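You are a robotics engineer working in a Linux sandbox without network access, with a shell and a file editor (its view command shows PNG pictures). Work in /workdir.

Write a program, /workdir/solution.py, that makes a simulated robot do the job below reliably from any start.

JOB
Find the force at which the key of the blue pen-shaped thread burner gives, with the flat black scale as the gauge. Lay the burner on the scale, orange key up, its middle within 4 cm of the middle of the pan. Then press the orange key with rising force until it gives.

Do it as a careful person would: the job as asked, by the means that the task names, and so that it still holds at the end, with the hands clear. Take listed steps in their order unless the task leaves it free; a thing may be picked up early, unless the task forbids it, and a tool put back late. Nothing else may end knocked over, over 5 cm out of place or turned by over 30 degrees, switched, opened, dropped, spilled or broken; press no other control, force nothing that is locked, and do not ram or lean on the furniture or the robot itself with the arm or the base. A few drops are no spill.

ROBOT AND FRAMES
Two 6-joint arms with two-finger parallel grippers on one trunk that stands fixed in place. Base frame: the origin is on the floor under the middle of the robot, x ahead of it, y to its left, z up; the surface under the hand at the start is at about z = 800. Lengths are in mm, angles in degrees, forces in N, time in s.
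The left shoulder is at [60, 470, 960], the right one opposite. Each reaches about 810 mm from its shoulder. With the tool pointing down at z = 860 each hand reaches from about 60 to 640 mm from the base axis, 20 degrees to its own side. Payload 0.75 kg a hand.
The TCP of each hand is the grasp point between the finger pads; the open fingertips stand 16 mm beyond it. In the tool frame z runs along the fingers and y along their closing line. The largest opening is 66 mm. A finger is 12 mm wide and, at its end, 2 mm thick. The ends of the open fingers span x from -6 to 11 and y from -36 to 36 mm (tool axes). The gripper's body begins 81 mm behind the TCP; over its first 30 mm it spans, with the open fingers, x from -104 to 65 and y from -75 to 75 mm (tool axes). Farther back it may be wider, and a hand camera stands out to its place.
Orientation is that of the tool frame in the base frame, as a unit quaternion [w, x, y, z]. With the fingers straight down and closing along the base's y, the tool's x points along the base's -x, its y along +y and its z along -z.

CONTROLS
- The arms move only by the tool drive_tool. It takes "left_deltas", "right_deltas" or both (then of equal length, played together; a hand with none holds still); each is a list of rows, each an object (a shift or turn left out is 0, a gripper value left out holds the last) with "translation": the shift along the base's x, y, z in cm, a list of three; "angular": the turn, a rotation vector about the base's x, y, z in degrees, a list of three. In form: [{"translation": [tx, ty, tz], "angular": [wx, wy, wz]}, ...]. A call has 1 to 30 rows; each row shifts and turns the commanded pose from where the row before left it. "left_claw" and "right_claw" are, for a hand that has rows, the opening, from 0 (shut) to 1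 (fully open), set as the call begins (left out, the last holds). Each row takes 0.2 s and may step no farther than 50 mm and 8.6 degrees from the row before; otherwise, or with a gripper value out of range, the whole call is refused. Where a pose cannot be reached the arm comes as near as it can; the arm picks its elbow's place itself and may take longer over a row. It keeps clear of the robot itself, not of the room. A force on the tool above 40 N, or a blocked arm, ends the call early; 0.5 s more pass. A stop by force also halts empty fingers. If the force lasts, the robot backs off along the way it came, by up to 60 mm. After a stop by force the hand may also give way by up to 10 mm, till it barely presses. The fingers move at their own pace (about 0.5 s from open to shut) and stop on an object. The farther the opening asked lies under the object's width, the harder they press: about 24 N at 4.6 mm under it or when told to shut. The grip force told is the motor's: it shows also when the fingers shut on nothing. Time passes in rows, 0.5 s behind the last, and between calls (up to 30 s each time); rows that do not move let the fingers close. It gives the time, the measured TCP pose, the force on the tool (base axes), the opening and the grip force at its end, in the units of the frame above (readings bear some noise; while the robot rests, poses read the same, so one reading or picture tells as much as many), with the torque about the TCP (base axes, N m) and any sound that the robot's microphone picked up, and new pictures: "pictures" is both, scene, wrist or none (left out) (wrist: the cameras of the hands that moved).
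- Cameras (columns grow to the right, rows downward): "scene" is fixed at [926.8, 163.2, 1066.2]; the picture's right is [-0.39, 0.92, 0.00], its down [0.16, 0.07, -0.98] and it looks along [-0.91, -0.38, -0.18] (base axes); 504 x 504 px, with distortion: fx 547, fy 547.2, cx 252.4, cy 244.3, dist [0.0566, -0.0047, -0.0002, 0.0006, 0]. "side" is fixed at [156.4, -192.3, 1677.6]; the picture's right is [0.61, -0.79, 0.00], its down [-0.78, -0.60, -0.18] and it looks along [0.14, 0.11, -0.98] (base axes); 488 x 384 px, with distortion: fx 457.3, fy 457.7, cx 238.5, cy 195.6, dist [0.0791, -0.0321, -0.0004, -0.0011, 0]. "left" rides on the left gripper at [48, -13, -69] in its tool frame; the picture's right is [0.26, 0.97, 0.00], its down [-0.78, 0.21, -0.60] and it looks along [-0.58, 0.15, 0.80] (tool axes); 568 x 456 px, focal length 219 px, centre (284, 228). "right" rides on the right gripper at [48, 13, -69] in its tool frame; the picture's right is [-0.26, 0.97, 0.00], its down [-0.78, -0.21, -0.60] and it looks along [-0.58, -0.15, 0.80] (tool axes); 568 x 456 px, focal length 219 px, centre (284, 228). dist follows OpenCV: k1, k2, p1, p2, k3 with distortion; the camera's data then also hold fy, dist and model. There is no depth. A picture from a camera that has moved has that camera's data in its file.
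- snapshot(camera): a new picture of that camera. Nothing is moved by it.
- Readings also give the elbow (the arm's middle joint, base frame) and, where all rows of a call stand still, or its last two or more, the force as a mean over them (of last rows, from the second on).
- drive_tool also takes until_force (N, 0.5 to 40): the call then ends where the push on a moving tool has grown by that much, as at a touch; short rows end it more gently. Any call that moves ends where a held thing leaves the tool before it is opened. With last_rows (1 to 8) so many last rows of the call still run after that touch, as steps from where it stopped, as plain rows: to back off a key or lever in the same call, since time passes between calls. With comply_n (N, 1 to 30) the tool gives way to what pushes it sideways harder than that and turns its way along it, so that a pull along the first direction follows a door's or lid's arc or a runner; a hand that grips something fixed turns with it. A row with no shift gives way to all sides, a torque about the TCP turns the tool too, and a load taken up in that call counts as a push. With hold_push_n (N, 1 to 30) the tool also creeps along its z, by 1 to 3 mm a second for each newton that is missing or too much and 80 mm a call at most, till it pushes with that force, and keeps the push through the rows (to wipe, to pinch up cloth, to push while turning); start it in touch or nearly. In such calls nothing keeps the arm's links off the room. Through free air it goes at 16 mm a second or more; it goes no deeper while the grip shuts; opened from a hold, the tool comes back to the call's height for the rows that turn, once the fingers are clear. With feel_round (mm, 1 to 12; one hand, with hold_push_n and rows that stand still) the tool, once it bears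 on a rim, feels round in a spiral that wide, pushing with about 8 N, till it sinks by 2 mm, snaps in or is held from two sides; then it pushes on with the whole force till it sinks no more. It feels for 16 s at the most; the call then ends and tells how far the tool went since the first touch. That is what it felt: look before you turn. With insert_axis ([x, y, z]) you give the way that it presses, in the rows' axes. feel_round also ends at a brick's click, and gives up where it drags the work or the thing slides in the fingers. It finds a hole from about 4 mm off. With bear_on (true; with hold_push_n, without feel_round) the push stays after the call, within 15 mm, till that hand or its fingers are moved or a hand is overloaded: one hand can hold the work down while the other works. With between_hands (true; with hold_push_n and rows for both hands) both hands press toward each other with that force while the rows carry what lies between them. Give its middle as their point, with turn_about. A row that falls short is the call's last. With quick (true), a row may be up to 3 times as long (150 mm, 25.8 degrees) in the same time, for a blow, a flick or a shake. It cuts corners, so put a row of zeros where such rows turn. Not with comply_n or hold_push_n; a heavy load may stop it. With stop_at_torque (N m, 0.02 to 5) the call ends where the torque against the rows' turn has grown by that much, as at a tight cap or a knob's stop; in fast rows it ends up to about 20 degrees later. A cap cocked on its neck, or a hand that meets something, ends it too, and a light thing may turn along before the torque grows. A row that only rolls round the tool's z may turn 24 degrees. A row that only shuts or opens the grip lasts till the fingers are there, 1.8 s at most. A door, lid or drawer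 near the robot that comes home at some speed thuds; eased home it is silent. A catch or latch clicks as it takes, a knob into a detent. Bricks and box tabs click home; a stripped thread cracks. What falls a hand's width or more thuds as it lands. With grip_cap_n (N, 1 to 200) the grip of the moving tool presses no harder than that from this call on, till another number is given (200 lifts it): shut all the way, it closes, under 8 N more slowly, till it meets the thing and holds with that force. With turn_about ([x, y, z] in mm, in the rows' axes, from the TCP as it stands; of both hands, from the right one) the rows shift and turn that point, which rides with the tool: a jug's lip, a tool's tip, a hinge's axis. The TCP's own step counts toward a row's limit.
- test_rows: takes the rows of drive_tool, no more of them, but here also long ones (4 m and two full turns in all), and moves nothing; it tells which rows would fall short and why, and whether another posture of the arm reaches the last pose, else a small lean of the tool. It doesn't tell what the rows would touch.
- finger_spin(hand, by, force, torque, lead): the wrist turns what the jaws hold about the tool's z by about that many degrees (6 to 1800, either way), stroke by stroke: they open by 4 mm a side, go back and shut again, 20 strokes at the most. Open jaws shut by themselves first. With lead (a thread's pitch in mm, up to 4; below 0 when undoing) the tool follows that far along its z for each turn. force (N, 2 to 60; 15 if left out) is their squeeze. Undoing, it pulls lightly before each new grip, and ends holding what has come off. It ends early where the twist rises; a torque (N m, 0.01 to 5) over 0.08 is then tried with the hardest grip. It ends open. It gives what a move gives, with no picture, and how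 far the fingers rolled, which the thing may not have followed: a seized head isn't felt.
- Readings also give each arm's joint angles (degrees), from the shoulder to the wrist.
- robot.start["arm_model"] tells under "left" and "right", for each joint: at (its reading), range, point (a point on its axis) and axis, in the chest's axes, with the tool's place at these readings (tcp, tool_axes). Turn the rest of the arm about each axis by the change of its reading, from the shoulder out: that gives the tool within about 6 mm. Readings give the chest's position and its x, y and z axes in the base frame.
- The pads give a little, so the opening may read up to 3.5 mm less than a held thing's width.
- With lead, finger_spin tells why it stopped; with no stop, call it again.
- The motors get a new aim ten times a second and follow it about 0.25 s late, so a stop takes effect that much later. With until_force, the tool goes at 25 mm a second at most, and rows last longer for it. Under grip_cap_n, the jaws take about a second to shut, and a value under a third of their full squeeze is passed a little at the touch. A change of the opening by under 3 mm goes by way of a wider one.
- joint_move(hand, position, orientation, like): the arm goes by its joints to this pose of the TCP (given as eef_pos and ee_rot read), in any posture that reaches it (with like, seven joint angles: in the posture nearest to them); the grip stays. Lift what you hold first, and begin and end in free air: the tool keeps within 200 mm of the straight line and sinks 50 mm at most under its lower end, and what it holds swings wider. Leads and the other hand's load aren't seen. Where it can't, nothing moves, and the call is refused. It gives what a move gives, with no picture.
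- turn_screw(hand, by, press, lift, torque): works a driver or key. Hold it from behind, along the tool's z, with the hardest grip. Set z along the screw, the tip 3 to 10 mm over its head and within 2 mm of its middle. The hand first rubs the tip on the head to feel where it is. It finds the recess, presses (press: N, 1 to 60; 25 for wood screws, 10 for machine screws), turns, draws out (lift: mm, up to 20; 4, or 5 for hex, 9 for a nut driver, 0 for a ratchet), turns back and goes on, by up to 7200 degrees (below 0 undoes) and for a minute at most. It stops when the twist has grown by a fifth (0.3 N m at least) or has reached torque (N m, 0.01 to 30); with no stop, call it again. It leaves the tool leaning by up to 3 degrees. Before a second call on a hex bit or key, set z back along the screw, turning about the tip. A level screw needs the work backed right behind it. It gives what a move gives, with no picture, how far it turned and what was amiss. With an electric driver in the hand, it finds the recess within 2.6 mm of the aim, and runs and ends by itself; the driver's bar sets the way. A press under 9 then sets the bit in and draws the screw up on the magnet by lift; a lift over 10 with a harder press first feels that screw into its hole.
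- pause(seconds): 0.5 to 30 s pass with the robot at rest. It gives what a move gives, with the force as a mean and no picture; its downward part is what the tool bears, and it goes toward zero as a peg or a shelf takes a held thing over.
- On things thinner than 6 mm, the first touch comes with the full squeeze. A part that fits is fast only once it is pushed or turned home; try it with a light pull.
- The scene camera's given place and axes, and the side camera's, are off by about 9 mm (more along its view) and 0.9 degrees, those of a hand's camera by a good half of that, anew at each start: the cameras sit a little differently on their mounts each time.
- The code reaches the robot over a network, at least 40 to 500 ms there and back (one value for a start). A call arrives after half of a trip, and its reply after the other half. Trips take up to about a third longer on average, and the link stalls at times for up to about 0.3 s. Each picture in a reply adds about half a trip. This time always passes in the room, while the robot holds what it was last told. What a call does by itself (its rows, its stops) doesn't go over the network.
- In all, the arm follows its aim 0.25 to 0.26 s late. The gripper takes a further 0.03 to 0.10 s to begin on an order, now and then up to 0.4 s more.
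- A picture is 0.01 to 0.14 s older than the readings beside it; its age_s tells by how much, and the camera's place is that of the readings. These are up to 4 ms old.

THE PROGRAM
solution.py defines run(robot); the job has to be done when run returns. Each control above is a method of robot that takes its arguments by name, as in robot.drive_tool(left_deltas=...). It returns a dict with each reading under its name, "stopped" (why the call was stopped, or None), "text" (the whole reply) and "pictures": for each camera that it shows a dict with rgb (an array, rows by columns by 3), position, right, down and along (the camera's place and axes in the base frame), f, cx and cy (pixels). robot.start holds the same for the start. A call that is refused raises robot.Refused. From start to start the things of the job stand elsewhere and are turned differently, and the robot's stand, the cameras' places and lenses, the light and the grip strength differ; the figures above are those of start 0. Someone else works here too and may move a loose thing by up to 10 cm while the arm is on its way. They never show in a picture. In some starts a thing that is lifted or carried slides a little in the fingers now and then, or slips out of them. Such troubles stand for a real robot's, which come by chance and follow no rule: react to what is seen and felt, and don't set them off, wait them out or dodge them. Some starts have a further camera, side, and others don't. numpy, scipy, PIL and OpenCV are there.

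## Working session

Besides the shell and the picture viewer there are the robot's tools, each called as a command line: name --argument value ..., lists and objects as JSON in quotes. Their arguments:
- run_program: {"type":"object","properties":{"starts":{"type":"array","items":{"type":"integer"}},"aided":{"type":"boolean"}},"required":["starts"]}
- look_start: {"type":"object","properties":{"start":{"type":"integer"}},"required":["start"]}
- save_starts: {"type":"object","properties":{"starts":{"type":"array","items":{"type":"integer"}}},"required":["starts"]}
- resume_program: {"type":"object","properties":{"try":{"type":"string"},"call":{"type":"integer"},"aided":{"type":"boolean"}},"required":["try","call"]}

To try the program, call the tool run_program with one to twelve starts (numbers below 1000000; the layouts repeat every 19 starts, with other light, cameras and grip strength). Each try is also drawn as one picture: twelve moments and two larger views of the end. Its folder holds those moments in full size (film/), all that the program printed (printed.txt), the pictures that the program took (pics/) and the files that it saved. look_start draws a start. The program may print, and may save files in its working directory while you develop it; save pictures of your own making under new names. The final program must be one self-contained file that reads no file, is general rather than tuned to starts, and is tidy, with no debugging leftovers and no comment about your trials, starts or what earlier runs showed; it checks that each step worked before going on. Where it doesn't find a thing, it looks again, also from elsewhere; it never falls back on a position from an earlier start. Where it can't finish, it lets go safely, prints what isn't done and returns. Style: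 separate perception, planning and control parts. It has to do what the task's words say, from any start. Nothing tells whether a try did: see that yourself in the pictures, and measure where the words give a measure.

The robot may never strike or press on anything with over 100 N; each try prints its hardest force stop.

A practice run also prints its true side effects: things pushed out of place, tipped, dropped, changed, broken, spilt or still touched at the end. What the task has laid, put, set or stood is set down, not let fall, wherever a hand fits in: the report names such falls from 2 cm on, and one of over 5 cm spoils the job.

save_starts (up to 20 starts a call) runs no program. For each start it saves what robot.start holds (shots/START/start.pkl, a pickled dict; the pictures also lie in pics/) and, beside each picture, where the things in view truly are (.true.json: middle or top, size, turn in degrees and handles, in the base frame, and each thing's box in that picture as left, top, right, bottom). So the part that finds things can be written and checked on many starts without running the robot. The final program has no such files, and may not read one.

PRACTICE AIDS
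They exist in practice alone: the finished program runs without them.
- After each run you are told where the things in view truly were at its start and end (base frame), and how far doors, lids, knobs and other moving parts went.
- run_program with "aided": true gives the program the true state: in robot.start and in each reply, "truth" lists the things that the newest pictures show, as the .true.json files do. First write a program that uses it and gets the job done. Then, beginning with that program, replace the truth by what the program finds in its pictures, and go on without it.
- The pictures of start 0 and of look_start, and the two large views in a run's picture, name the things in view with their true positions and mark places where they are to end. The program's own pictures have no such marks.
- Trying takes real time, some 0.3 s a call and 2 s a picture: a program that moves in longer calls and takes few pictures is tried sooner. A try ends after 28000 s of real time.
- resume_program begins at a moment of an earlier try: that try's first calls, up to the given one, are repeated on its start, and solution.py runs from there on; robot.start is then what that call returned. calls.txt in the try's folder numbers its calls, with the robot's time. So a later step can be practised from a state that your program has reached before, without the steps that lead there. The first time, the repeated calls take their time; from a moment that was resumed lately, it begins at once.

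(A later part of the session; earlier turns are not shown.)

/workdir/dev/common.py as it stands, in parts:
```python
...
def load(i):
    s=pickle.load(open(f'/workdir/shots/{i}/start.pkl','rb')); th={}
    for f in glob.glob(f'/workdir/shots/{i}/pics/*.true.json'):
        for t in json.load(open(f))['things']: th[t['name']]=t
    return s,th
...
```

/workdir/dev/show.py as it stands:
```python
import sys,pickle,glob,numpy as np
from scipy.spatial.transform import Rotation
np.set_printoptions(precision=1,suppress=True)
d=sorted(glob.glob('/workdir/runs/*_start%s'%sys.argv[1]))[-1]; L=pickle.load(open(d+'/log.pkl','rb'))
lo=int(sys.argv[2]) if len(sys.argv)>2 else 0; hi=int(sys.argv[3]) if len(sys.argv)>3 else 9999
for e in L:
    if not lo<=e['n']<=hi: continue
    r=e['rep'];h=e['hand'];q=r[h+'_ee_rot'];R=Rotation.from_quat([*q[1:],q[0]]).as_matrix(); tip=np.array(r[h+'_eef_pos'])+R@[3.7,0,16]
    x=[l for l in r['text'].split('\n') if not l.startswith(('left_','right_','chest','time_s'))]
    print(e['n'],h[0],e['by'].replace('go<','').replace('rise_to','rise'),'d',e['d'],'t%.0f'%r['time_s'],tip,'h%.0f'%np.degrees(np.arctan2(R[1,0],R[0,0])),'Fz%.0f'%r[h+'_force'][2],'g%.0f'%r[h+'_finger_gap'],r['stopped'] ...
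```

View /workdir/runs/007_start26/film.png

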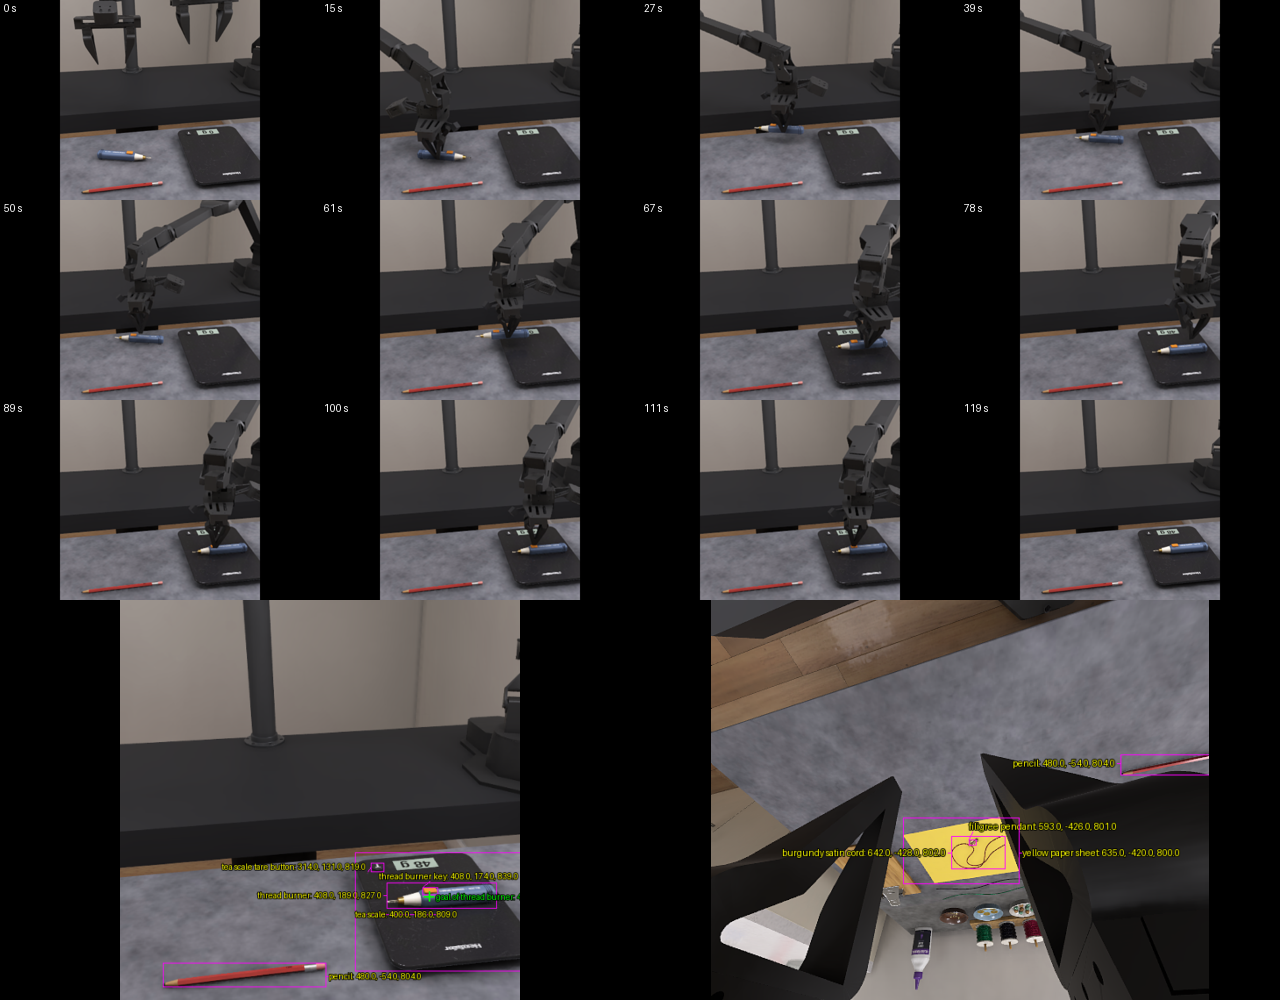

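```bash
cd /workdir; sed -i "s/('left_','right_','chest','time_s')/('left','right','chest','time_s')/" dev/show.py; cat > dev/ramp.py <<'EOF'
import sys,pickle,glob,numpy as np
np.set_printoptions(precision=2,suppress=True)
for st in sys.argv[1:]:
    d=sorted(glob.glob('/workdir/runs/*_start%s'%st))[-1]; L=pickle.load(open(d+'/log.pkl','rb')); print(d); prev=None
    for e in L:
        r=e['rep'];h=e['hand']; q=np.array(r[h+'_joint angles'])[[0,1,3,4,5]]; p=np.array(r[h+'_eef_pos'])
        if e['by'].startswith('press') and e['d'][2]>-0.7: print(e['n'],'%.2f'%e['d'][2],'t%.1f'%r['time_s'],'dp',p-pp,'dq',q-prev,'F',r[h+'_force'],'click' if 'click' in r['text'] else '',e['notes'][0].split()[-1])
        prev=q; pp=p
EOF
python dev/ramp.py 21 19 26; python dev/show.py 19 0 45 | cut -c1-200
```

```text
/workdir/runs/007_start21
51 -0.67 t74.5 dp [-0.2 -0.2 -0.6] dq [0. 0. 0. 0. 0.] F [5.4, 8.8, 3.7]  0.90=48
52 -0.46 t75.5 dp [ 0.   0.  -0.3] dq [ 0.   0.   0.1  0.  -0.1] F [4.3, 7.4, 3.6]  0.90=48
53 -0.36 t76.4 dp [ 0.  -0.1 -0.2] dq [0. 0. 0. 0. 0.] F [4.4, 6.1, 4.1]  0.90=48
54 -0.30 t77.4 dp [ 0.2 -0.1 -0.2] dq [0. 0. 0. 0. 0.] F [2.5, 5.0, 3.3]  0.90=48
55 -0.30 t78.4 dp [ 0.  -0.1 -0.2] dq [0.  0.  0.1 0.  0. ] F [-3.0, -3.4, 2.8]  0.90=48
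56 -0.30 t79.4 dp [ 0.4  0.5 -0.2] dq [ 0.   0.   0.   0.  -0.2] F [2.8, 4.1, 4.8]  0.91=48
57 -0.30 t80.4 dp [-0.3 -0.1 -0.3] dq [0.  0.1 0.  0.  0. ] F [2.8, 4.1, 5.0]  0.90=48
58 -0.30 t81.3 dp [ 0.   0.1 -0.3] dq [ 0.   0.   0.   0.  -0.1] F [3.0, 5.2, 3.9]  0.90=48
59 -0.30 t82.3 dp [ 0.1 -0.1 -0.2] dq [0.  0.  0.1 0.  0. ] F [2.5, 4.7, 4.3]  0.90=48
60 -0.30 t83.3 dp [-0.1 -0.1 -0.2] dq [0. 0. 0. 0. 0.] F [1.6, 2.6, 3.4]  0.91=48
61 -0.30 t84.3 dp [ 0.  -0.1 -0.2] dq [0. 0. 0. 0. 0.] F [1.0, 2.5, 2.9]  0.90=48
62 -0.30 t85.3 dp [-0.3 -0.2 -0.2] dq [0. 0. 0. 0. 0.] F [1.6, 0.8, 2.9]  0.90=48
63 -0.30 t86.3 dp [ 0.1  0.1 -0.3] dq [ 0.   0.   0.   0.  -0.1] F [4.6, 7.4, 3.2]  0.90=48
64 -0.30 t87.3 dp [ 0.2 -0.1 -0.3] dq [0.  0.  0.1 0.  0. ] F [4.6, 6.6, 3.2]  0.89=56
65 -0.20 t88.2 dp [ 0.2  0.3 -0.2] dq [ 0.   0.   0.   0.  -0.1] F [5.5, 7.4, 4.9]  0.93=126
66 -0.20 t89.2 dp [ 0.   0.  -0.3] dq [ 0.   0.   0.1  0.  -0.1] F [4.6, 6.8, 3.9]  0.93=143
67 -0.20 t90.2 dp [ 0.   0.1 -0.2] dq [0.  0.1 0.  0.  0. ] F [4.2, 7.2, 3.9]  0.94=156
68 -0.20 t91.2 dp [ 0.  -0.1 -0.2] dq [0. 0. 0. 0. 0.] F [3.2, 5.2, 3.7]  0.93=168
69 -0.20 t92.2 dp [-0.1 -0.1 -0.1] dq [0. 0. 0. 0. 0.] F [-3.0, -5.5, 1.8]  0.93=178
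70 -0.20 t93.1 dp [ 0.   0.  -0.1] dq [0. 0. 0. 0. 0.] F [-1.2, -2.4, 3.9]  0.94=181
71 -0.20 t94.0 dp [ 0.   0.  -0.1] dq [0. 0. 0. 0. 0.] F [-0.9, -2.1, 3.1]  0.93=188
72 -0.20 t95.0 dp [-0.2 -0.3 -1.3] dq [ 0.   0.   0.2  0.  -0.3] F [11.1, 17.1, 6.5] click 0.93=539
/workdir/runs/007_start19
58 -0.36 t112.5 dp [-0.2  0.2 -0.5] dq [0. 0. 0. 0. 0.] F [1.7, -1.8, 4.3]  0.90=48
59 -0.30 t113.8 dp [-0.1  0.1 -0.3] dq [0. 0. 0. 0. 0.] F [0.6, -0.2, 4.0]  0.90=48
60 -0.30 t115.0 dp [ 0.1 -0.2 -0.3] dq [ 0.   0.   0.1  0.  -0.1] F [1.4, -1.6, 4.5]  0.90=48
61 -0.30 t116.2 dp [ 0.   0.3 -0.6] dq [0.  0.1 0.  0.  0. ] F [1.4, -1.4, 3.9]  0.90=48
62 -0.30 t117.5 dp [-0.1  0.1 -0.3] dq [ 0.   0.   0.   0.  -0.1] F [1.4, -0.6, 3.3]  0.90=48
63 -0.30 t118.8 dp [-0.4 -0.2 -0.7] dq [0.  0.  0.1 0.  0. ] F [-3.4, 5.7, 3.0]  0.90=48
64 -0.30 t120.1 dp [ 0.   0.  -0.2] dq [0.  0.1 0.  0.  0. ] F [-2.5, 3.0, 3.2]  0.90=48
65 -0.30 t121.4 dp [ 0.1 -0.1 -0.3] dq [ 0.   0.   0.   0.  -0.1] F [1.0, 0.1, 3.4]  0.90=48
66 -0.30 t122.6 dp [ 0.   0.1 -0.3] dq [0. 0. 0. 0. 0.] F [-4.4, 6.5, 2.3]  0.90=48
67 -0.30 t124.0 dp [ 0.3 -0.5  0. ] dq [ 0.   0.   0.   0.  -0.2] F [3.6, -3.6, 4.6]  0.90=48
68 -0.30 t125.2 dp [-0.1  0.2 -0.4] dq [0.  0.  0.1 0.  0. ] F [2.4, -2.9, 4.2]  0.90=48
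69 -0.30 t126.5 dp [-0.1  0.1 -0.5] dq [ 0.   0.1  0.   0.  -0.1] F [2.4, -1.7, 4.3]  0.90=48
70 -0.30 t127.8 dp [-0.1  0.1 -0.9] dq [0.  0.1 0.  0.  0. ] F [-5.0, 6.9, 3.0]  0.90=48
71 -0.30 t129.1 dp [ 0.  -0.1 -0.2] dq [0. 0. 0. 0. 0.] F [-3.3, 6.7, 3.2]  0.90=48
72 -0.30 t130.4 dp [ 0.2 -0.3 -0.3] dq [ 0.   0.   0.   0.  -0.1] F [2.9, -4.1, 4.0]  0.90=48
73 -0.30 t131.7 dp [-0.1  0.2 -0.5] dq [0.  0.  0.1 0.  0. ] F [2.2, -2.7, 4.1]  0.93=126
74 -0.20 t133.0 dp [-0.1  0.1 -0.2] dq [ 0.   0.   0.   0.  -0.1] F [2.1, -3.1, 3.5]  0.92=142
75 -0.20 t134.3 dp [-0.1  0.1 -0.3] dq [0. 0. 0. 0. 0.] F [2.3, -1.7, 3.3]  0.93=156
76 -0.20 t135.6 dp [-0.1 -0.2 -0.1] dq [ 0.   0.1  0.1  0.  -0.1] F [3.2, -4.2, 4.4]  0.93=170
77 -0.20 t136.9 dp [ 0.   0.  -0.3] dq [0. 0. 0. 0. 0.] F [2.0, -3.1, 3.9]  0.93=187
78 -0.20 t138.1 dp [-0.1  0.  -0.2] dq [0. 0. 0. 0. 0.] F [1.5, -2.8, 4.3] click 0.93=200
/workdir/runs/007_start26
61 -0.36 t96.0 dp [ 0.3 -0.4 -0.7] dq [ 0.   0.1 -0.1  0.  -0.1] F [-7.8, 7.8, 3.0]  0.89=48
62 -0.30 t96.9 dp [ 0.2 -0.1 -0.8] dq [ 0.   0.2  0.  -0.1 -0.1] F [-10.4, 9.2, 1.7]  0.89=48
63 -0.30 t97.8 dp [ 0.1 -0.7 -0.2] dq [ 0.1  0.  -0.1  0.   0. ] F [-11.4, 10.8, 1.0]  0.90=48
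64 -0.30 t98.7 dp [ 0.2 -0.2  0. ] dq [ 0.   0.1  0.   0.  -0.1] F [-9.7, 9.6, 1.4]  0.89=48
65 -0.30 t99.6 dp [ 0.1 -0.1 -1.1] dq [ 0.   0.1 -0.1  0.   0. ] F [-9.9, 9.6, 2.7]  0.89=48
66 -0.30 t100.5 dp [ 0.1 -0.2  0.1] dq [0. 0. 0. 0. 0.] F [-8.9, 9.1, 2.2]  0.89=48
67 -0.30 t101.4 dp [ 0.1 -0.1  0. ] dq [ 0.   0.  -0.1  0.   0. ] F [-8.3, 8.3, 2.3]  0.90=48
68 -0.30 t102.3 dp [ 0.  -0.3  0.4] dq [ 0.   0.   0.   0.  -0.1] F [-4.7, 5.1, 3.7]  0.90=48
69 -0.30 t103.2 dp [ 0.1 -0.1  0. ] dq [0. 0. 0. 0. 0.] F [-5.4, 4.7, 2.7]  0.90=48
70 -0.30 t104.1 dp [ 0.  -0.1 -0.1] dq [0. 0. 0. 0. 0.] F [-5.2, 4.1, 3.4]  0.90=48
71 -0.30 t105.0 dp [ 0.  -0.1 -0.1] dq [0.  0.1 0.  0.  0. ] F [-4.2, 3.9, 4.2]  0.90=48
72 -0.30 t105.9 dp [ 0.   0.  -0.1] dq [0. 0. 0. 0. 0.] F [-4.2, 4.1, 4.0]  0.90=48
73 -0.30 t106.8 dp [ 0.4 -0.2 -0.1] dq [ 0.   0.   0.   0.  -0.1] F [-3.2, 4.9, 3.9]  0.90=48
74 -0.30 t107.7 dp [ 0.2 -0.2 -0.1] dq [ 0.   0.   0.   0.  -0.1] F [-0.4, 2.2, 4.7]  0.90=48
75 -0.30 t108.7 dp [ 0.1 -0.1 -0.8] dq [ 0.   0.   0.1  0.  -0.2] F [3.7, -2.9, 4.3]  0.90=48
76 -0.30 t109.6 dp [-0.4  0.2 -1.1] dq [ 0.   0.1  0.2  0.  -0.2] F [5.2, -3.7, 5.6]  0.93=156
77 -0.20 t110.5 dp [-0.2  0.1 -0.2] dq [0. 0. 0. 0. 0.] F [3.9, -3.1, 5.3]  0.92=175
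78 -0.20 t111.4 dp [-0.1  0.1 -0.2] dq [0. 0. 0. 0. 0.] F [3.8, -3.1, 5.0]  0.92=185
79 -0.20 t112.3 dp [-0.1  0.  -0.1] dq [0.  0.  0.1 0.  0. ] F [3.4, -2.6, 4.4] click 0.92=195
1 l travel<park d [-56.5 338.6  38.2] t4 [293.3 385.8 997.4] h180 Fz4 g66 
2 r travel<search d [-114.5   77.2   -1. ] t6 [ 302.3 -209.1 1007.2] h-180 Fz5 g66 
3 r travel<park d [ -12.3 -180.9  -17.2] t8 [ 289.  -388.5  994.9] h-180 Fz5 g66 
4 l travel<search d [   6.7 -275.8   12.6] t12 [ 298.4  114.8 1009.4] h180 Fz-8 g66  found B [ 332.6 -188.7  809.5] h-28 p-2 r-3 S [258.3  53.  821.1] h-2 p-0 r-0
5 l travel<park d [ -8.4 275.2 -19.4] t14 [289.7 387.3 992.1] h180 Fz4 g66 
6 r travel<pick_up d [  24.1  208.1 -109.9] t20 [ 314.9 -188.3  885.8] h-29 Fz1 g44  B [ 333.3 -186.3  809.8] h-29 p1 r-1
7 r pick_up<move_burner d [  6.1   8.7 -52.8] t22 [ 324.4 -177.4  836.8] h-28 Fz6 g44  B [ 290.2 -117.9  808.3] h-28 p1 r-6
8 r let_recover d [0. 0. 0.] t24 [ 324.2 -177.5  836.2] h-28 Fz6 g44 
9 r rise<let_go d [ 0.   0.  37.8] t25 [ 320.8 -180.5  856.1] h-28 Fz-9 g44 
10 r rise<let_go d [ 3.4  3.1 17.9] t26 [ 323.6 -176.7  873.1] h-29 Fz-10 g44 
11 r look<recover d [0. 0. 0.] t27 [ 324.  -176.2  874.9] h-29 Fz-9 g44  found B [ 290.7 -117.7  807.9] h-29 p1 r-1 S [258.3  53.  821.1] h-2 p-0 r-0
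12 r rise<travel d [ 0.  -0.   9.1] t28 [ 323.9 -175.9  882.6] h-28 Fz-10 g44 
13 r travel<pick_up d [-45.6  65.    2.4] t30 [ 282.6 -110.   898.1] h-28 Fz-4 g44  B [ 292.9 -118.9  809.9] h-28 p2 r-2
14 r pick_up<move_burner d [ -2.1  -2.3 -65.2] t32 [ 281.5 -110.2  838. ] h-29 Fz7 g44  B [ 292.5 -117.3  809.6] h-28 p2 r-1
15 r pick_up<move_burner d [ -1.3  -0.5 -33.3] t34 [ 280.2 -112.3  805.5] h-28 Fz5 g44  B [ 292.  -116.8  809.5] h-28 p1 r-2
16 r pick_up<move_burner d [0. 0. 0.] t38 [ 279.  -113.2  803.1] h-28 Fz6 g18  H [16.7  0.2 -9.9] h-1 p2 r-0 u-1.6
17 r carry<lay_on_pan d [ 0.  -0.  41.6] t40 [ 274.9 -118.6  826.2] h-29 Fz-10 g18  H [16.6 -0.2 -9.4] h-0 p2 r-1 u22.9
18 r carry<lay_on_pan d [ 0.  -0.  17.1] t41 [ 275.8 -118.2  843.5] h-29 Fz-10 g18  H [16.6 -0.1 -9.5] h-0 p2 r-1 u39.7
19 r carry<lay_on_pan d [15.4 27.5  0.3] t44 [290.5 -89.1 859.1] h-76 Fz-0 g18  H [16.7 -0.1 -9.9] h-0 p2 r-2 u53.8
20 r carry<lay_on_pan d [ 15.   25.  -13.8] t46 [303.3 -63.6 843.5] h-124 Fz-1 g18  H [ 16.3   0.2 -10.6] h0 p1 r-1 u38.2
21 r carry<lay_on_pan d [13.2 23.1  1.8] t49 [315.4 -36.8 844.6] h-172 Fz-2 g18  H [16.8 -0.5 -9.5] h0 p2 r-2 u39.8
22 r carry<lay_on_pan d [10.7 22.7  0.2] t51 [328.5 -11.1 843.9] h140 Fz-1 g18  H [16.8 -0.3 -9.6] h-0 p3 r-2 u39.2
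23 r carry<lay_on_pan d [ 7.8 24.7  0.8] t54 [338.4  14.9 844.3] h92 Fz-2 g18  H [16.8 -0.2 -9.8] h-0 p2 r-2 u40.4
24 r carry<lay_on_pan d [ 3.4  8.5 -0.4] t55 [341.6  23.2 843.2] h77 Fz1 g18  H [16.8 -0.  -9.8] h-0 p2 r-1 u39.6 S [267.2  48.3 816. ] h0 p-0 r-1 0.93=0
25 r lay_on_pan<move_burner d [10.8 -1.2 -9. ] t57 [350.6  22.9 833.8] h77 Fz-3 g18  H [16.8 -0.  -9.8] h-0 p2 r-1 u30.2 S [268.   48.4 817.3] h0 p0 r-1 0.94=0
26 r lay_on_pan<move_burner d [ 2.4 -1.1 -6.9] t59 [353.1  21.7 827.7] h77 Fz-2 g18  H [16.7 -0.  -9.8] h-0 p2 r-1 u23.7 S [268.2  48.3 816.2] h0 p0 r-1 0.94=0
27 r lay_on_pan<move_burner d [ 0.   0.  -1.5] t60 [353.4  21.9 824.9] h77 Fz-2 g18  H [16.7 -0.  -9.8] h-0 p2 r-1 u20.7 S [267.9  48.4 816.6] h0 p0 r-1 0.95=0
28 r lay_on_pan<move_burner d [ 0.   0.  -1.5] t62 [353.5  21.9 824.9] h77 Fz3 g18  H [16.7 -0.1 -9.9] h-0 p2 r-1 u20.7 S [268.   48.3 816.8] h0 p0 r-1 0.95=0
29 r lay_on_pan<move_burner d [ 0.   0.  -1.5] t63 [354.   22.3 824.4] h77 Fz3 g18  H [16.8 -0.1 -9.8] h-0 p2 r-1 u20.4 S [267.9  48.3 816.5] h0 p0 r-1 0.95=0
30 r lay_on_pan<move_burner d [ 0.   0.  -1.5] t65 [354.   22.4 824.2] h77 Fz4 g18  H [16.8 -0.1 -9.8] h-0 p2 r-1 u20.2 S [267.9  48.5 816.9] h0 p0 r-1 0.95=0
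31 r lay_on_pan<move_burner d [ 0.   0.  -1.5] t66 [354.3  22.5 821.8] h77 Fz5 g18  H [16.7 -0.1 -9.9] h-0 p2 r-1 u17.9 S [267.9  48.5 816.7] h0 p0 r-1 0.95=0
32 r lay_on_pan<move_burner d [ 0.   0.  -1.5] t68 [354.3  22.2 821. ] h77 Fz4 g18  H [16.7 -0.  -9.9] h-0 p2 r-1 u16.9 S [268.1  48.5 816.8] h0 p0 r-1 0.96=103
33 r let_move_burner d [0. 0. 0.] t71 [354.2  23.  820.9] h77 Fz-2 g44 
34 r rise<let_go d [-0.7 -1.2 53.1] t72 [351.7  18.6 853.4] h77 Fz-7 g44 
35 r rise<let_go d [ 1.7  3.2 20.6] t73 [355.9  25.7 893.7] h77 Fz-3 g44 
36 r look<move_burner d [0. 0. 0.] t74 [355.8  25.6 892.3] h77 Fz-2 g44  B [357.6  35.4 827.1] h76 p-0 r0 S [267.7  48.2 816.6] h0 p-1 r-1 0.94=48 found B [357.6  35.4 827.1] h76 p-0 r0 S [267.7  48.2
37 r travel<park d [ -62.2 -412.9   97.6] t78 [ 290.1 -386.1  993.4] h-180 Fz3 g44 
38 l travel<measure d [  67.8 -334.  -107.1] t82 [359.5  52.3 882. ] h-96 Fz-4 g44  B [353.5  38.2 833.5] h76 p-4 r3 S [263.7  55.9 821. ] h-2 p-2 r-1 0.92=48
39 l measure d [ -1.4   0.7 -14.7] t83 [360.5  50.7 872. ] h-98 Fz6 g44  B [353.7  38.6 832.2] h76 p-4 r2 S [263.9  56.2 820.3] h-1 p-2 r-1 0.91=48
40 l measure d [-2.5  2.8 -6.1] t85 [357.3  54.9 861.1] h-98 Fz4 g44  B [353.9  38.2 833.2] h76 p-4 r2 S [263.8  55.9 820.7] h-1 p-2 r-0 0.91=48
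41 l measure d [ 0.7 -1.7  5.6] t86 [356.3  56.4 861.8] h-98 Fz-3 g44  B [353.7  38.6 832.5] h76 p-4 r2 S [263.7  56.1 820.4] h-1 p-2 r-0 0.90=48
42 l measure d [ 1.6 -2.7  4.3] t88 [357.7  54.5 867.3] h-98 Fz-3 g44  B [353.9  38.5 833.2] h76 p-4 r2 S [264.   56.1 821. ] h-1 p-2 r-1 0.91=48 S [264.   56.1 821. ] h-1 p-2 r-1 0.91=48
43 l measure d [  0.5  -1.  -13.6] t90 [359.7  49.6 862.1] h-98 Fz6 g44  B [354.3  38.9 832.2] h76 p-4 r2 S [264.4  56.1 820.9] h-1 p-1 r-0 0.91=48
44 l measure d [-1.1  4.2 -9.3] t92 [357.3  52.7 851.9] h-98 Fz4 g44  B [354.2  39.1 832. ] h76 p-4 r2 S [264.1  56.4 820.4] h-1 p-1 r-0 0.90=48
45 l measure d [1.1 1.4 0.6] t93 [357.3  55.  849.5] h-98 Fz4 g44  B [354.1  39.1 832.1] h76 p-4 r2 S [264.1  56.1 821. ] h-1 p-1 r-0 0.90=48
```

```bash
cd /workdir; python dev/show.py 26 0 60 | cut -c1-190
```

```text
1 l travel<park d [-23.2 231.3 -83. ] t3 [288.6 390.3 991.9] h180 Fz5 g66 
2 r travel<find_passing_place d [ 42.1  -1.  -34. ] t5 [318.  -70.5 997.8] h-180 Fz8 g66  S [308.2 180.6 820.7] h-0 p-1 r-1 0.91=0
3 r travel<pick_up d [  44.1   -1.  -112.8] t9 [364.8 -69.4 880.7] h74 Fz-1 g44  B [373.7 -53.4 810.7] h73 p-0 r1
4 r pick_up<move_burner d [  4.8   2.6 -46.5] t11 [371.  -65.9 837.4] h74 Fz6 g44  B [375.5 -53.6 810.9] h73 p-0 r2
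5 r pick_up<move_burner d [  0.4  -1.1 -31. ] t12 [371.3 -66.8 806.3] h73 Fz6 g44  B [376.6 -53.8 810.6] h73 p-0 r2
6 r pick_up<move_burner d [0. 0. 0.] t15 [371.9 -67.3 804.6] h73 Fz7 g18  H [18.   0.2 -9.8] h-1 p1 r1 u1.4
7 r carry<lay_on_table d [ 0.  -0.  38.6] t16 [366.7 -74.5 818.3] h73 Fz-9 g18  H [18.1  0.2 -9.7] h-1 p2 r0 u13.7
8 r carry<lay_on_table d [ 0.   0.  26.3] t18 [367.4 -74.  844.5] h73 Fz-10 g18  H [ 18.1   0.2 -11.1] h-0 p1 r-1 u38.3
9 r carry<lay_on_table d [-13.5  19.6   1.7] t20 [354.5 -53.9 856.6] h121 Fz-3 g18  H [ 18.   -0.2 -10.7] h-0 p1 r-2 u52.3
10 r carry<lay_on_table d [-15.3  21.5 -12.3] t22 [337.8 -32.6 856.2] h169 Fz0 g18  H [ 18.1  -0.3 -10.7] h-0 p1 r-2 u51.3
11 r carry<lay_on_table d [-17.1  20.9 -11.3] t24 [322.2 -14.8 843.9] h-143 Fz-0 g18  H [ 18.   -0.1 -10.8] h-0 p1 r-1 u38.0
12 r carry<lay_on_table d [-16.   16.5   2. ] t26 [307.7   1.6 845.8] h-105 Fz-1 g18  H [ 17.3   0.9 -12.6] h1 p-1 r1 u40.1
13 r lay_on_table<move_burner d [ -0.8  -1.8 -12. ] t27 [308.    2.4 838. ] h-105 Fz6 g18  H [ 17.3   1.  -12.6] h1 p-1 r1 u31.9
14 r lay_on_table<move_burner d [ -1.1  -2.6 -12. ] t28 [306.3  -0.4 826.3] h-105 Fz5 g18  H [ 17.5   0.7 -12.1] h0 p-0 r0 u21.1
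15 r lay_on_table<move_burner d [  1.    0.4 -12. ] t30 [306.8   0.6 814.3] h-105 Fz6 g18  H [ 18.1   0.4 -11.3] h-1 p2 r-1 u7.5
16 r lay_on_table<move_burner d [ 0.   0.  -2.5] t31 [306.9   0.4 811.9] h-105 Fz5 g18  H [ 18.1   0.3 -11.4] h-1 p2 r-1 u4.9
17 r lay_on_table<move_burner d [ 0.   0.  -2.5] t32 [306.8   0.1 808.6] h-105 Fz4 g18  H [ 18.1   0.3 -11.3] h-1 p2 r-1 u1.6
18 r lay_on_table<move_burner d [ 0.   0.  -2.5] t33 [307.    0.9 807.3] h-105 Fz5 g18  H [ 18.1   0.3 -11.3] h-1 p2 r-1 u0.5
19 r lay_on_table<move_burner d [ 0.   0.  -2.5] t34 [307.2   1.4 806.9] h-105 Fz10 g18  H [ 18.1   0.2 -11. ] h-1 p2 r-1 u0.9
20 r lay_on_table<move_burner d [ 0.   0.  -2.5] t35 [307.9   1.5 806.4] h-105 Fz14 g18  H [ 18.1   0.2 -11. ] h-1 p2 r-2 u0.1
21 r let_move_burner d [0. 0. 0.] t38 [308.    1.8 806.7] h-105 Fz0 g44 
22 r rise<let_go d [ 0.   0.  67.3] t39 [303.7  -5.4 841.9] h-105 Fz-9 g44 
23 r rise<let_go d [ 4.3  7.2 32.1] t40 [309.5   4.9 883.3] h-105 Fz-6 g44 
24 r look<move_burner d [0. 0. 0.] t40 [309.8   5.6 885.1] h-105 Fz-6 g44  B [301.5 -12.9 811.7] h-105 p1 r-1 S [308.2 180.6 820.7] h-0 p-1 r-1 0.00=0 found B [301.5 -12.9 811.7] h-105 p1 r-
25 r travel<park d [ -17.1 -399.9  104.9] t44 [ 294.8 -385.4 1003.7] h-180 Fz3 g44 
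26 l travel<pick_up d [  13.5 -386.  -106.9] t48 [305.9   4.7 884.1] h-105 Fz-3 g44  B [300.1  -4.9 810.7] h-104 p2 r-1
27 l pick_up<move_burner d [ -2.4   4.  -50.4] t50 [304.    7.5 838. ] h-104 Fz5 g44  B [303.3  -3.3 810.6] h-104 p2 r-2
28 l pick_up<move_burner d [  2.7   2.8 -32.4] t51 [304.8   8.4 805.9] h-104 Fz6 g44  B [305.1  -2.6 810.7] h-104 p1 r-2
29 l pick_up<move_burner d [ 3.6  2.6 -0.1] t52 [308.5  11.3 804.7] h-103 Fz5 g44  B [305.3  -2.7 810.9] h-104 p1 r-1
30 l pick_up<move_burner d [0. 0. 0.] t55 [308.2  11.6 803.5] h-103 Fz5 g18  H [18.1  0.  -8.3] h0 p3 r-0 u0.2
31 l carry<lay_on_pan d [ 0.   0.  39.8] t56 [304.7  18.4 818.2] h-104 Fz-10 g18  H [18.1  0.1 -8.1] h0 p2 r-0 u16.0
32 l carry<lay_on_pan d [ 0.  0. 24.] t57 [305.4  17.4 842.3] h-104 Fz-8 g18  H [18.1  0.1 -8.4] h0 p3 r0 u39.9
33 l carry<lay_on_pan d [29.4 52.2  0.1] t59 [336.   65.5 848.1] h-100 Fz-4 g18  H [18.   0.1 -8.4] h0 p3 r0 u45.8
34 l carry<lay_on_pan d [28.4 52.8 -5.8] t61 [364.6 119.1 845.6] h-95 Fz-4 g18  H [ 18.3   0.2 -10.1] h0 p2 r1 u41.6
35 l carry<lay_on_pan d [28.6 52.7 -1.6] t62 [393.2 171.2 845.8] h-91 Fz-4 g18  H [ 18.4   0.2 -10. ] h0 p3 r1 u42.1
36 l carry<lay_on_pan d [12.7 23.8 -2.1] t64 [405.7 195.1 843.8] h-89 Fz-4 g18  H [ 18.4   0.2 -10. ] h0 p3 r1 u39.9 S [312.3 186.7 823. ] h1 p-2 r-2 0.90=0
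37 l lay_on_pan<move_burner d [ 4.4  8.3 -9. ] t65 [410.7 202.2 840.4] h-89 Fz-1 g18  H [ 18.4   0.2 -10. ] h0 p3 r1 u35.4 S [312.7 186.5 823.2] h1 p-2 r-2 0.91=0
38 l lay_on_pan<move_burner d [-0.3  0.6 -9. ] t67 [411.  202.1 838.4] h-90 Fz3 g18  H [ 18.4   0.2 -10. ] h0 p3 r1 u32.6 S [312.8 186.4 823.6] h1 p-2 r-2 0.91=0
39 l lay_on_pan<move_burner d [-0.4  0.6 -9. ] t68 [411.1 202.4 832.4] h-90 Fz3 g18  H [ 18.4   0.1 -10. ] h0 p3 r1 u26.6 S [313.1 186.8 823.6] h1 p-2 r-2 0.91=0
40 l lay_on_pan<move_burner d [-0.2  0.8 -3.8] t69 [410.4 203.3 828. ] h-90 Fz2 g18  H [ 18.4   0.1 -10. ] h0 p3 r1 u22.5 S [313.4 187.  823.6] h1 p-2 r-2 0.91=0
41 l lay_on_pan<move_burner d [ 0.   0.  -1.5] t70 [410.4 203.4 827.5] h-90 Fz3 g18  H [ 18.4   0.1 -10. ] h0 p3 r1 u22.1 S [313.4 186.9 823.5] h1 p-2 r-2 0.91=0
42 l lay_on_pan<move_burner d [ 0.   0.  -1.5] t71 [410.1 203.5 826.3] h-90 Fz3 g18  H [ 18.4   0.1 -10. ] h0 p3 r1 u20.9 S [313.2 186.9 823.9] h1 p-2 r-2 0.91=0
43 l lay_on_pan<move_burner d [ 0.   0.  -1.5] t73 [410.3 203.3 825.1] h-90 Fz4 g18  H [ 18.4   0.1 -10. ] h0 p3 r0 u19.7 S [313.3 186.9 823.6] h1 p-2 r-2 0.90=0
44 l lay_on_pan<move_burner d [ 0.   0.  -1.5] t74 [411.1 203.  824.6] h-90 Fz6 g18  H [ 18.4   0.1 -10. ] h0 p3 r1 u19.1 S [313.3 187.  823.7] h1 p-2 r-2 0.93=178
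45 l let_move_burner d [0. 0. 0.] t76 [411.5 203.7 824.1] h-90 Fz4 g44 
46 l rise<let_go d [ 0.   0.  49.9] t77 [405.7 207.9 853.4] h-90 Fz-8 g44 
47 l rise<let_go d [ 5.8 -4.2 20.6] t77 [411.9 202.8 873.4] h-90 Fz-8 g44 
48 l look<move_burner d [0. 0. 0.] t78 [412.5 202.6 874.3] h-90 Fz-9 g44  B [409.3 185.3 830.5] h-89 p3 r-1 S [311.1 184.8 824.2] h0 p-3 r-2 0.91=48 found B [409.3 185.3 830.5] h-89 p3 r-1 S
49 l measure d [ -2.9 -31.6  -8.3] t80 [412.4 170.5 882.1] h-105 Fz0 g44  B [408.9 186.2 829. ] h-90 p3 r-2 S [311.3 185.6 823.5] h1 p-2 r-2 0.90=48
50 l measure d [ -3.1   1.6 -17.7] t82 [412.8 169.3 868.4] h-105 Fz6 g44  B [409.5 187.  828.8] h-90 p3 r-2 S [311.2 186.4 822.6] h0 p-2 r-2 0.90=48
51 l measure d [-2.9  3.6 -4.3] t83 [408.8 173.  860.1] h-105 Fz4 g44  B [410.  187.4 828.6] h-90 p2 r-2 S [312.1 186.2 823.1] h1 p-2 r-2 0.89=48
52 l measure d [1.8 0.3 3.8] t84 [407.7 173.8 860.1] h-105 Fz-2 g44  B [409.6 187.4 828.9] h-90 p3 r-2 S [311.9 186.3 823.5] h1 p-2 r-2 0.91=48
53 l measure d [ 2.4 -0.5  4.1] t85 [408.6 173.6 863.6] h-105 Fz-3 g44  B [409.5 187.2 829. ] h-90 p3 r-2 S [311.1 186.7 822.8] h1 p-3 r-2 0.90=48
54 l measure d [  1.4  -0.5 -12.2] t86 [412.3 171.4 859.2] h-105 Fz4 g44  B [409.8 187.6 828.8] h-90 p3 r-2 S [311.3 186.9 822.5] h0 p-3 r-1 0.91=48
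55 l measure d [-2.   2.1 -8.1] t88 [412.2 172.8 851.6] h-105 Fz6 g44  B [410.1 187.8 828.8] h-90 p2 r-2 S [311.5 187.  822.3] h0 p-3 r-1 0.90=48
56 l measure d [-1.5  0.8 -0.6] t89 [410.7 174.1 849.3] h-105 Fz5 g44  B [410.  187.8 828.8] h-90 p3 r-2 S [311.5 187.  822.5] h1 p-2 r-2 0.90=48
57 l measure d [0. 0. 0.] t92 [409.9 175.1 847.8] h-105 Fz3 g0  S [311.4 187.5 822.2] h0 p-3 r-1 0.89=48
58 l press<measure d [ 0.3 -0.7 -1.2] t93 [409.8 175.2 847.7] h-105 Fz3 g0  S [311.4 187.4 822.4] h0 p-3 r-1 0.89=48
59 l press<measure d [ 0.4 -0.7 -1.2] t94 [409.8 175.2 846.6] h-105 Fz4 g0  S [312.4 186.9 823. ] h1 p-2 r-2 0.91=48
60 l press<measure d [ 0.4 -0.7 -0.8] t95 [409.9 175.3 845.2] h-105 Fz3 g0  S [312.  187.4 822.4] h1 p-2 r-1 0.89=48
```

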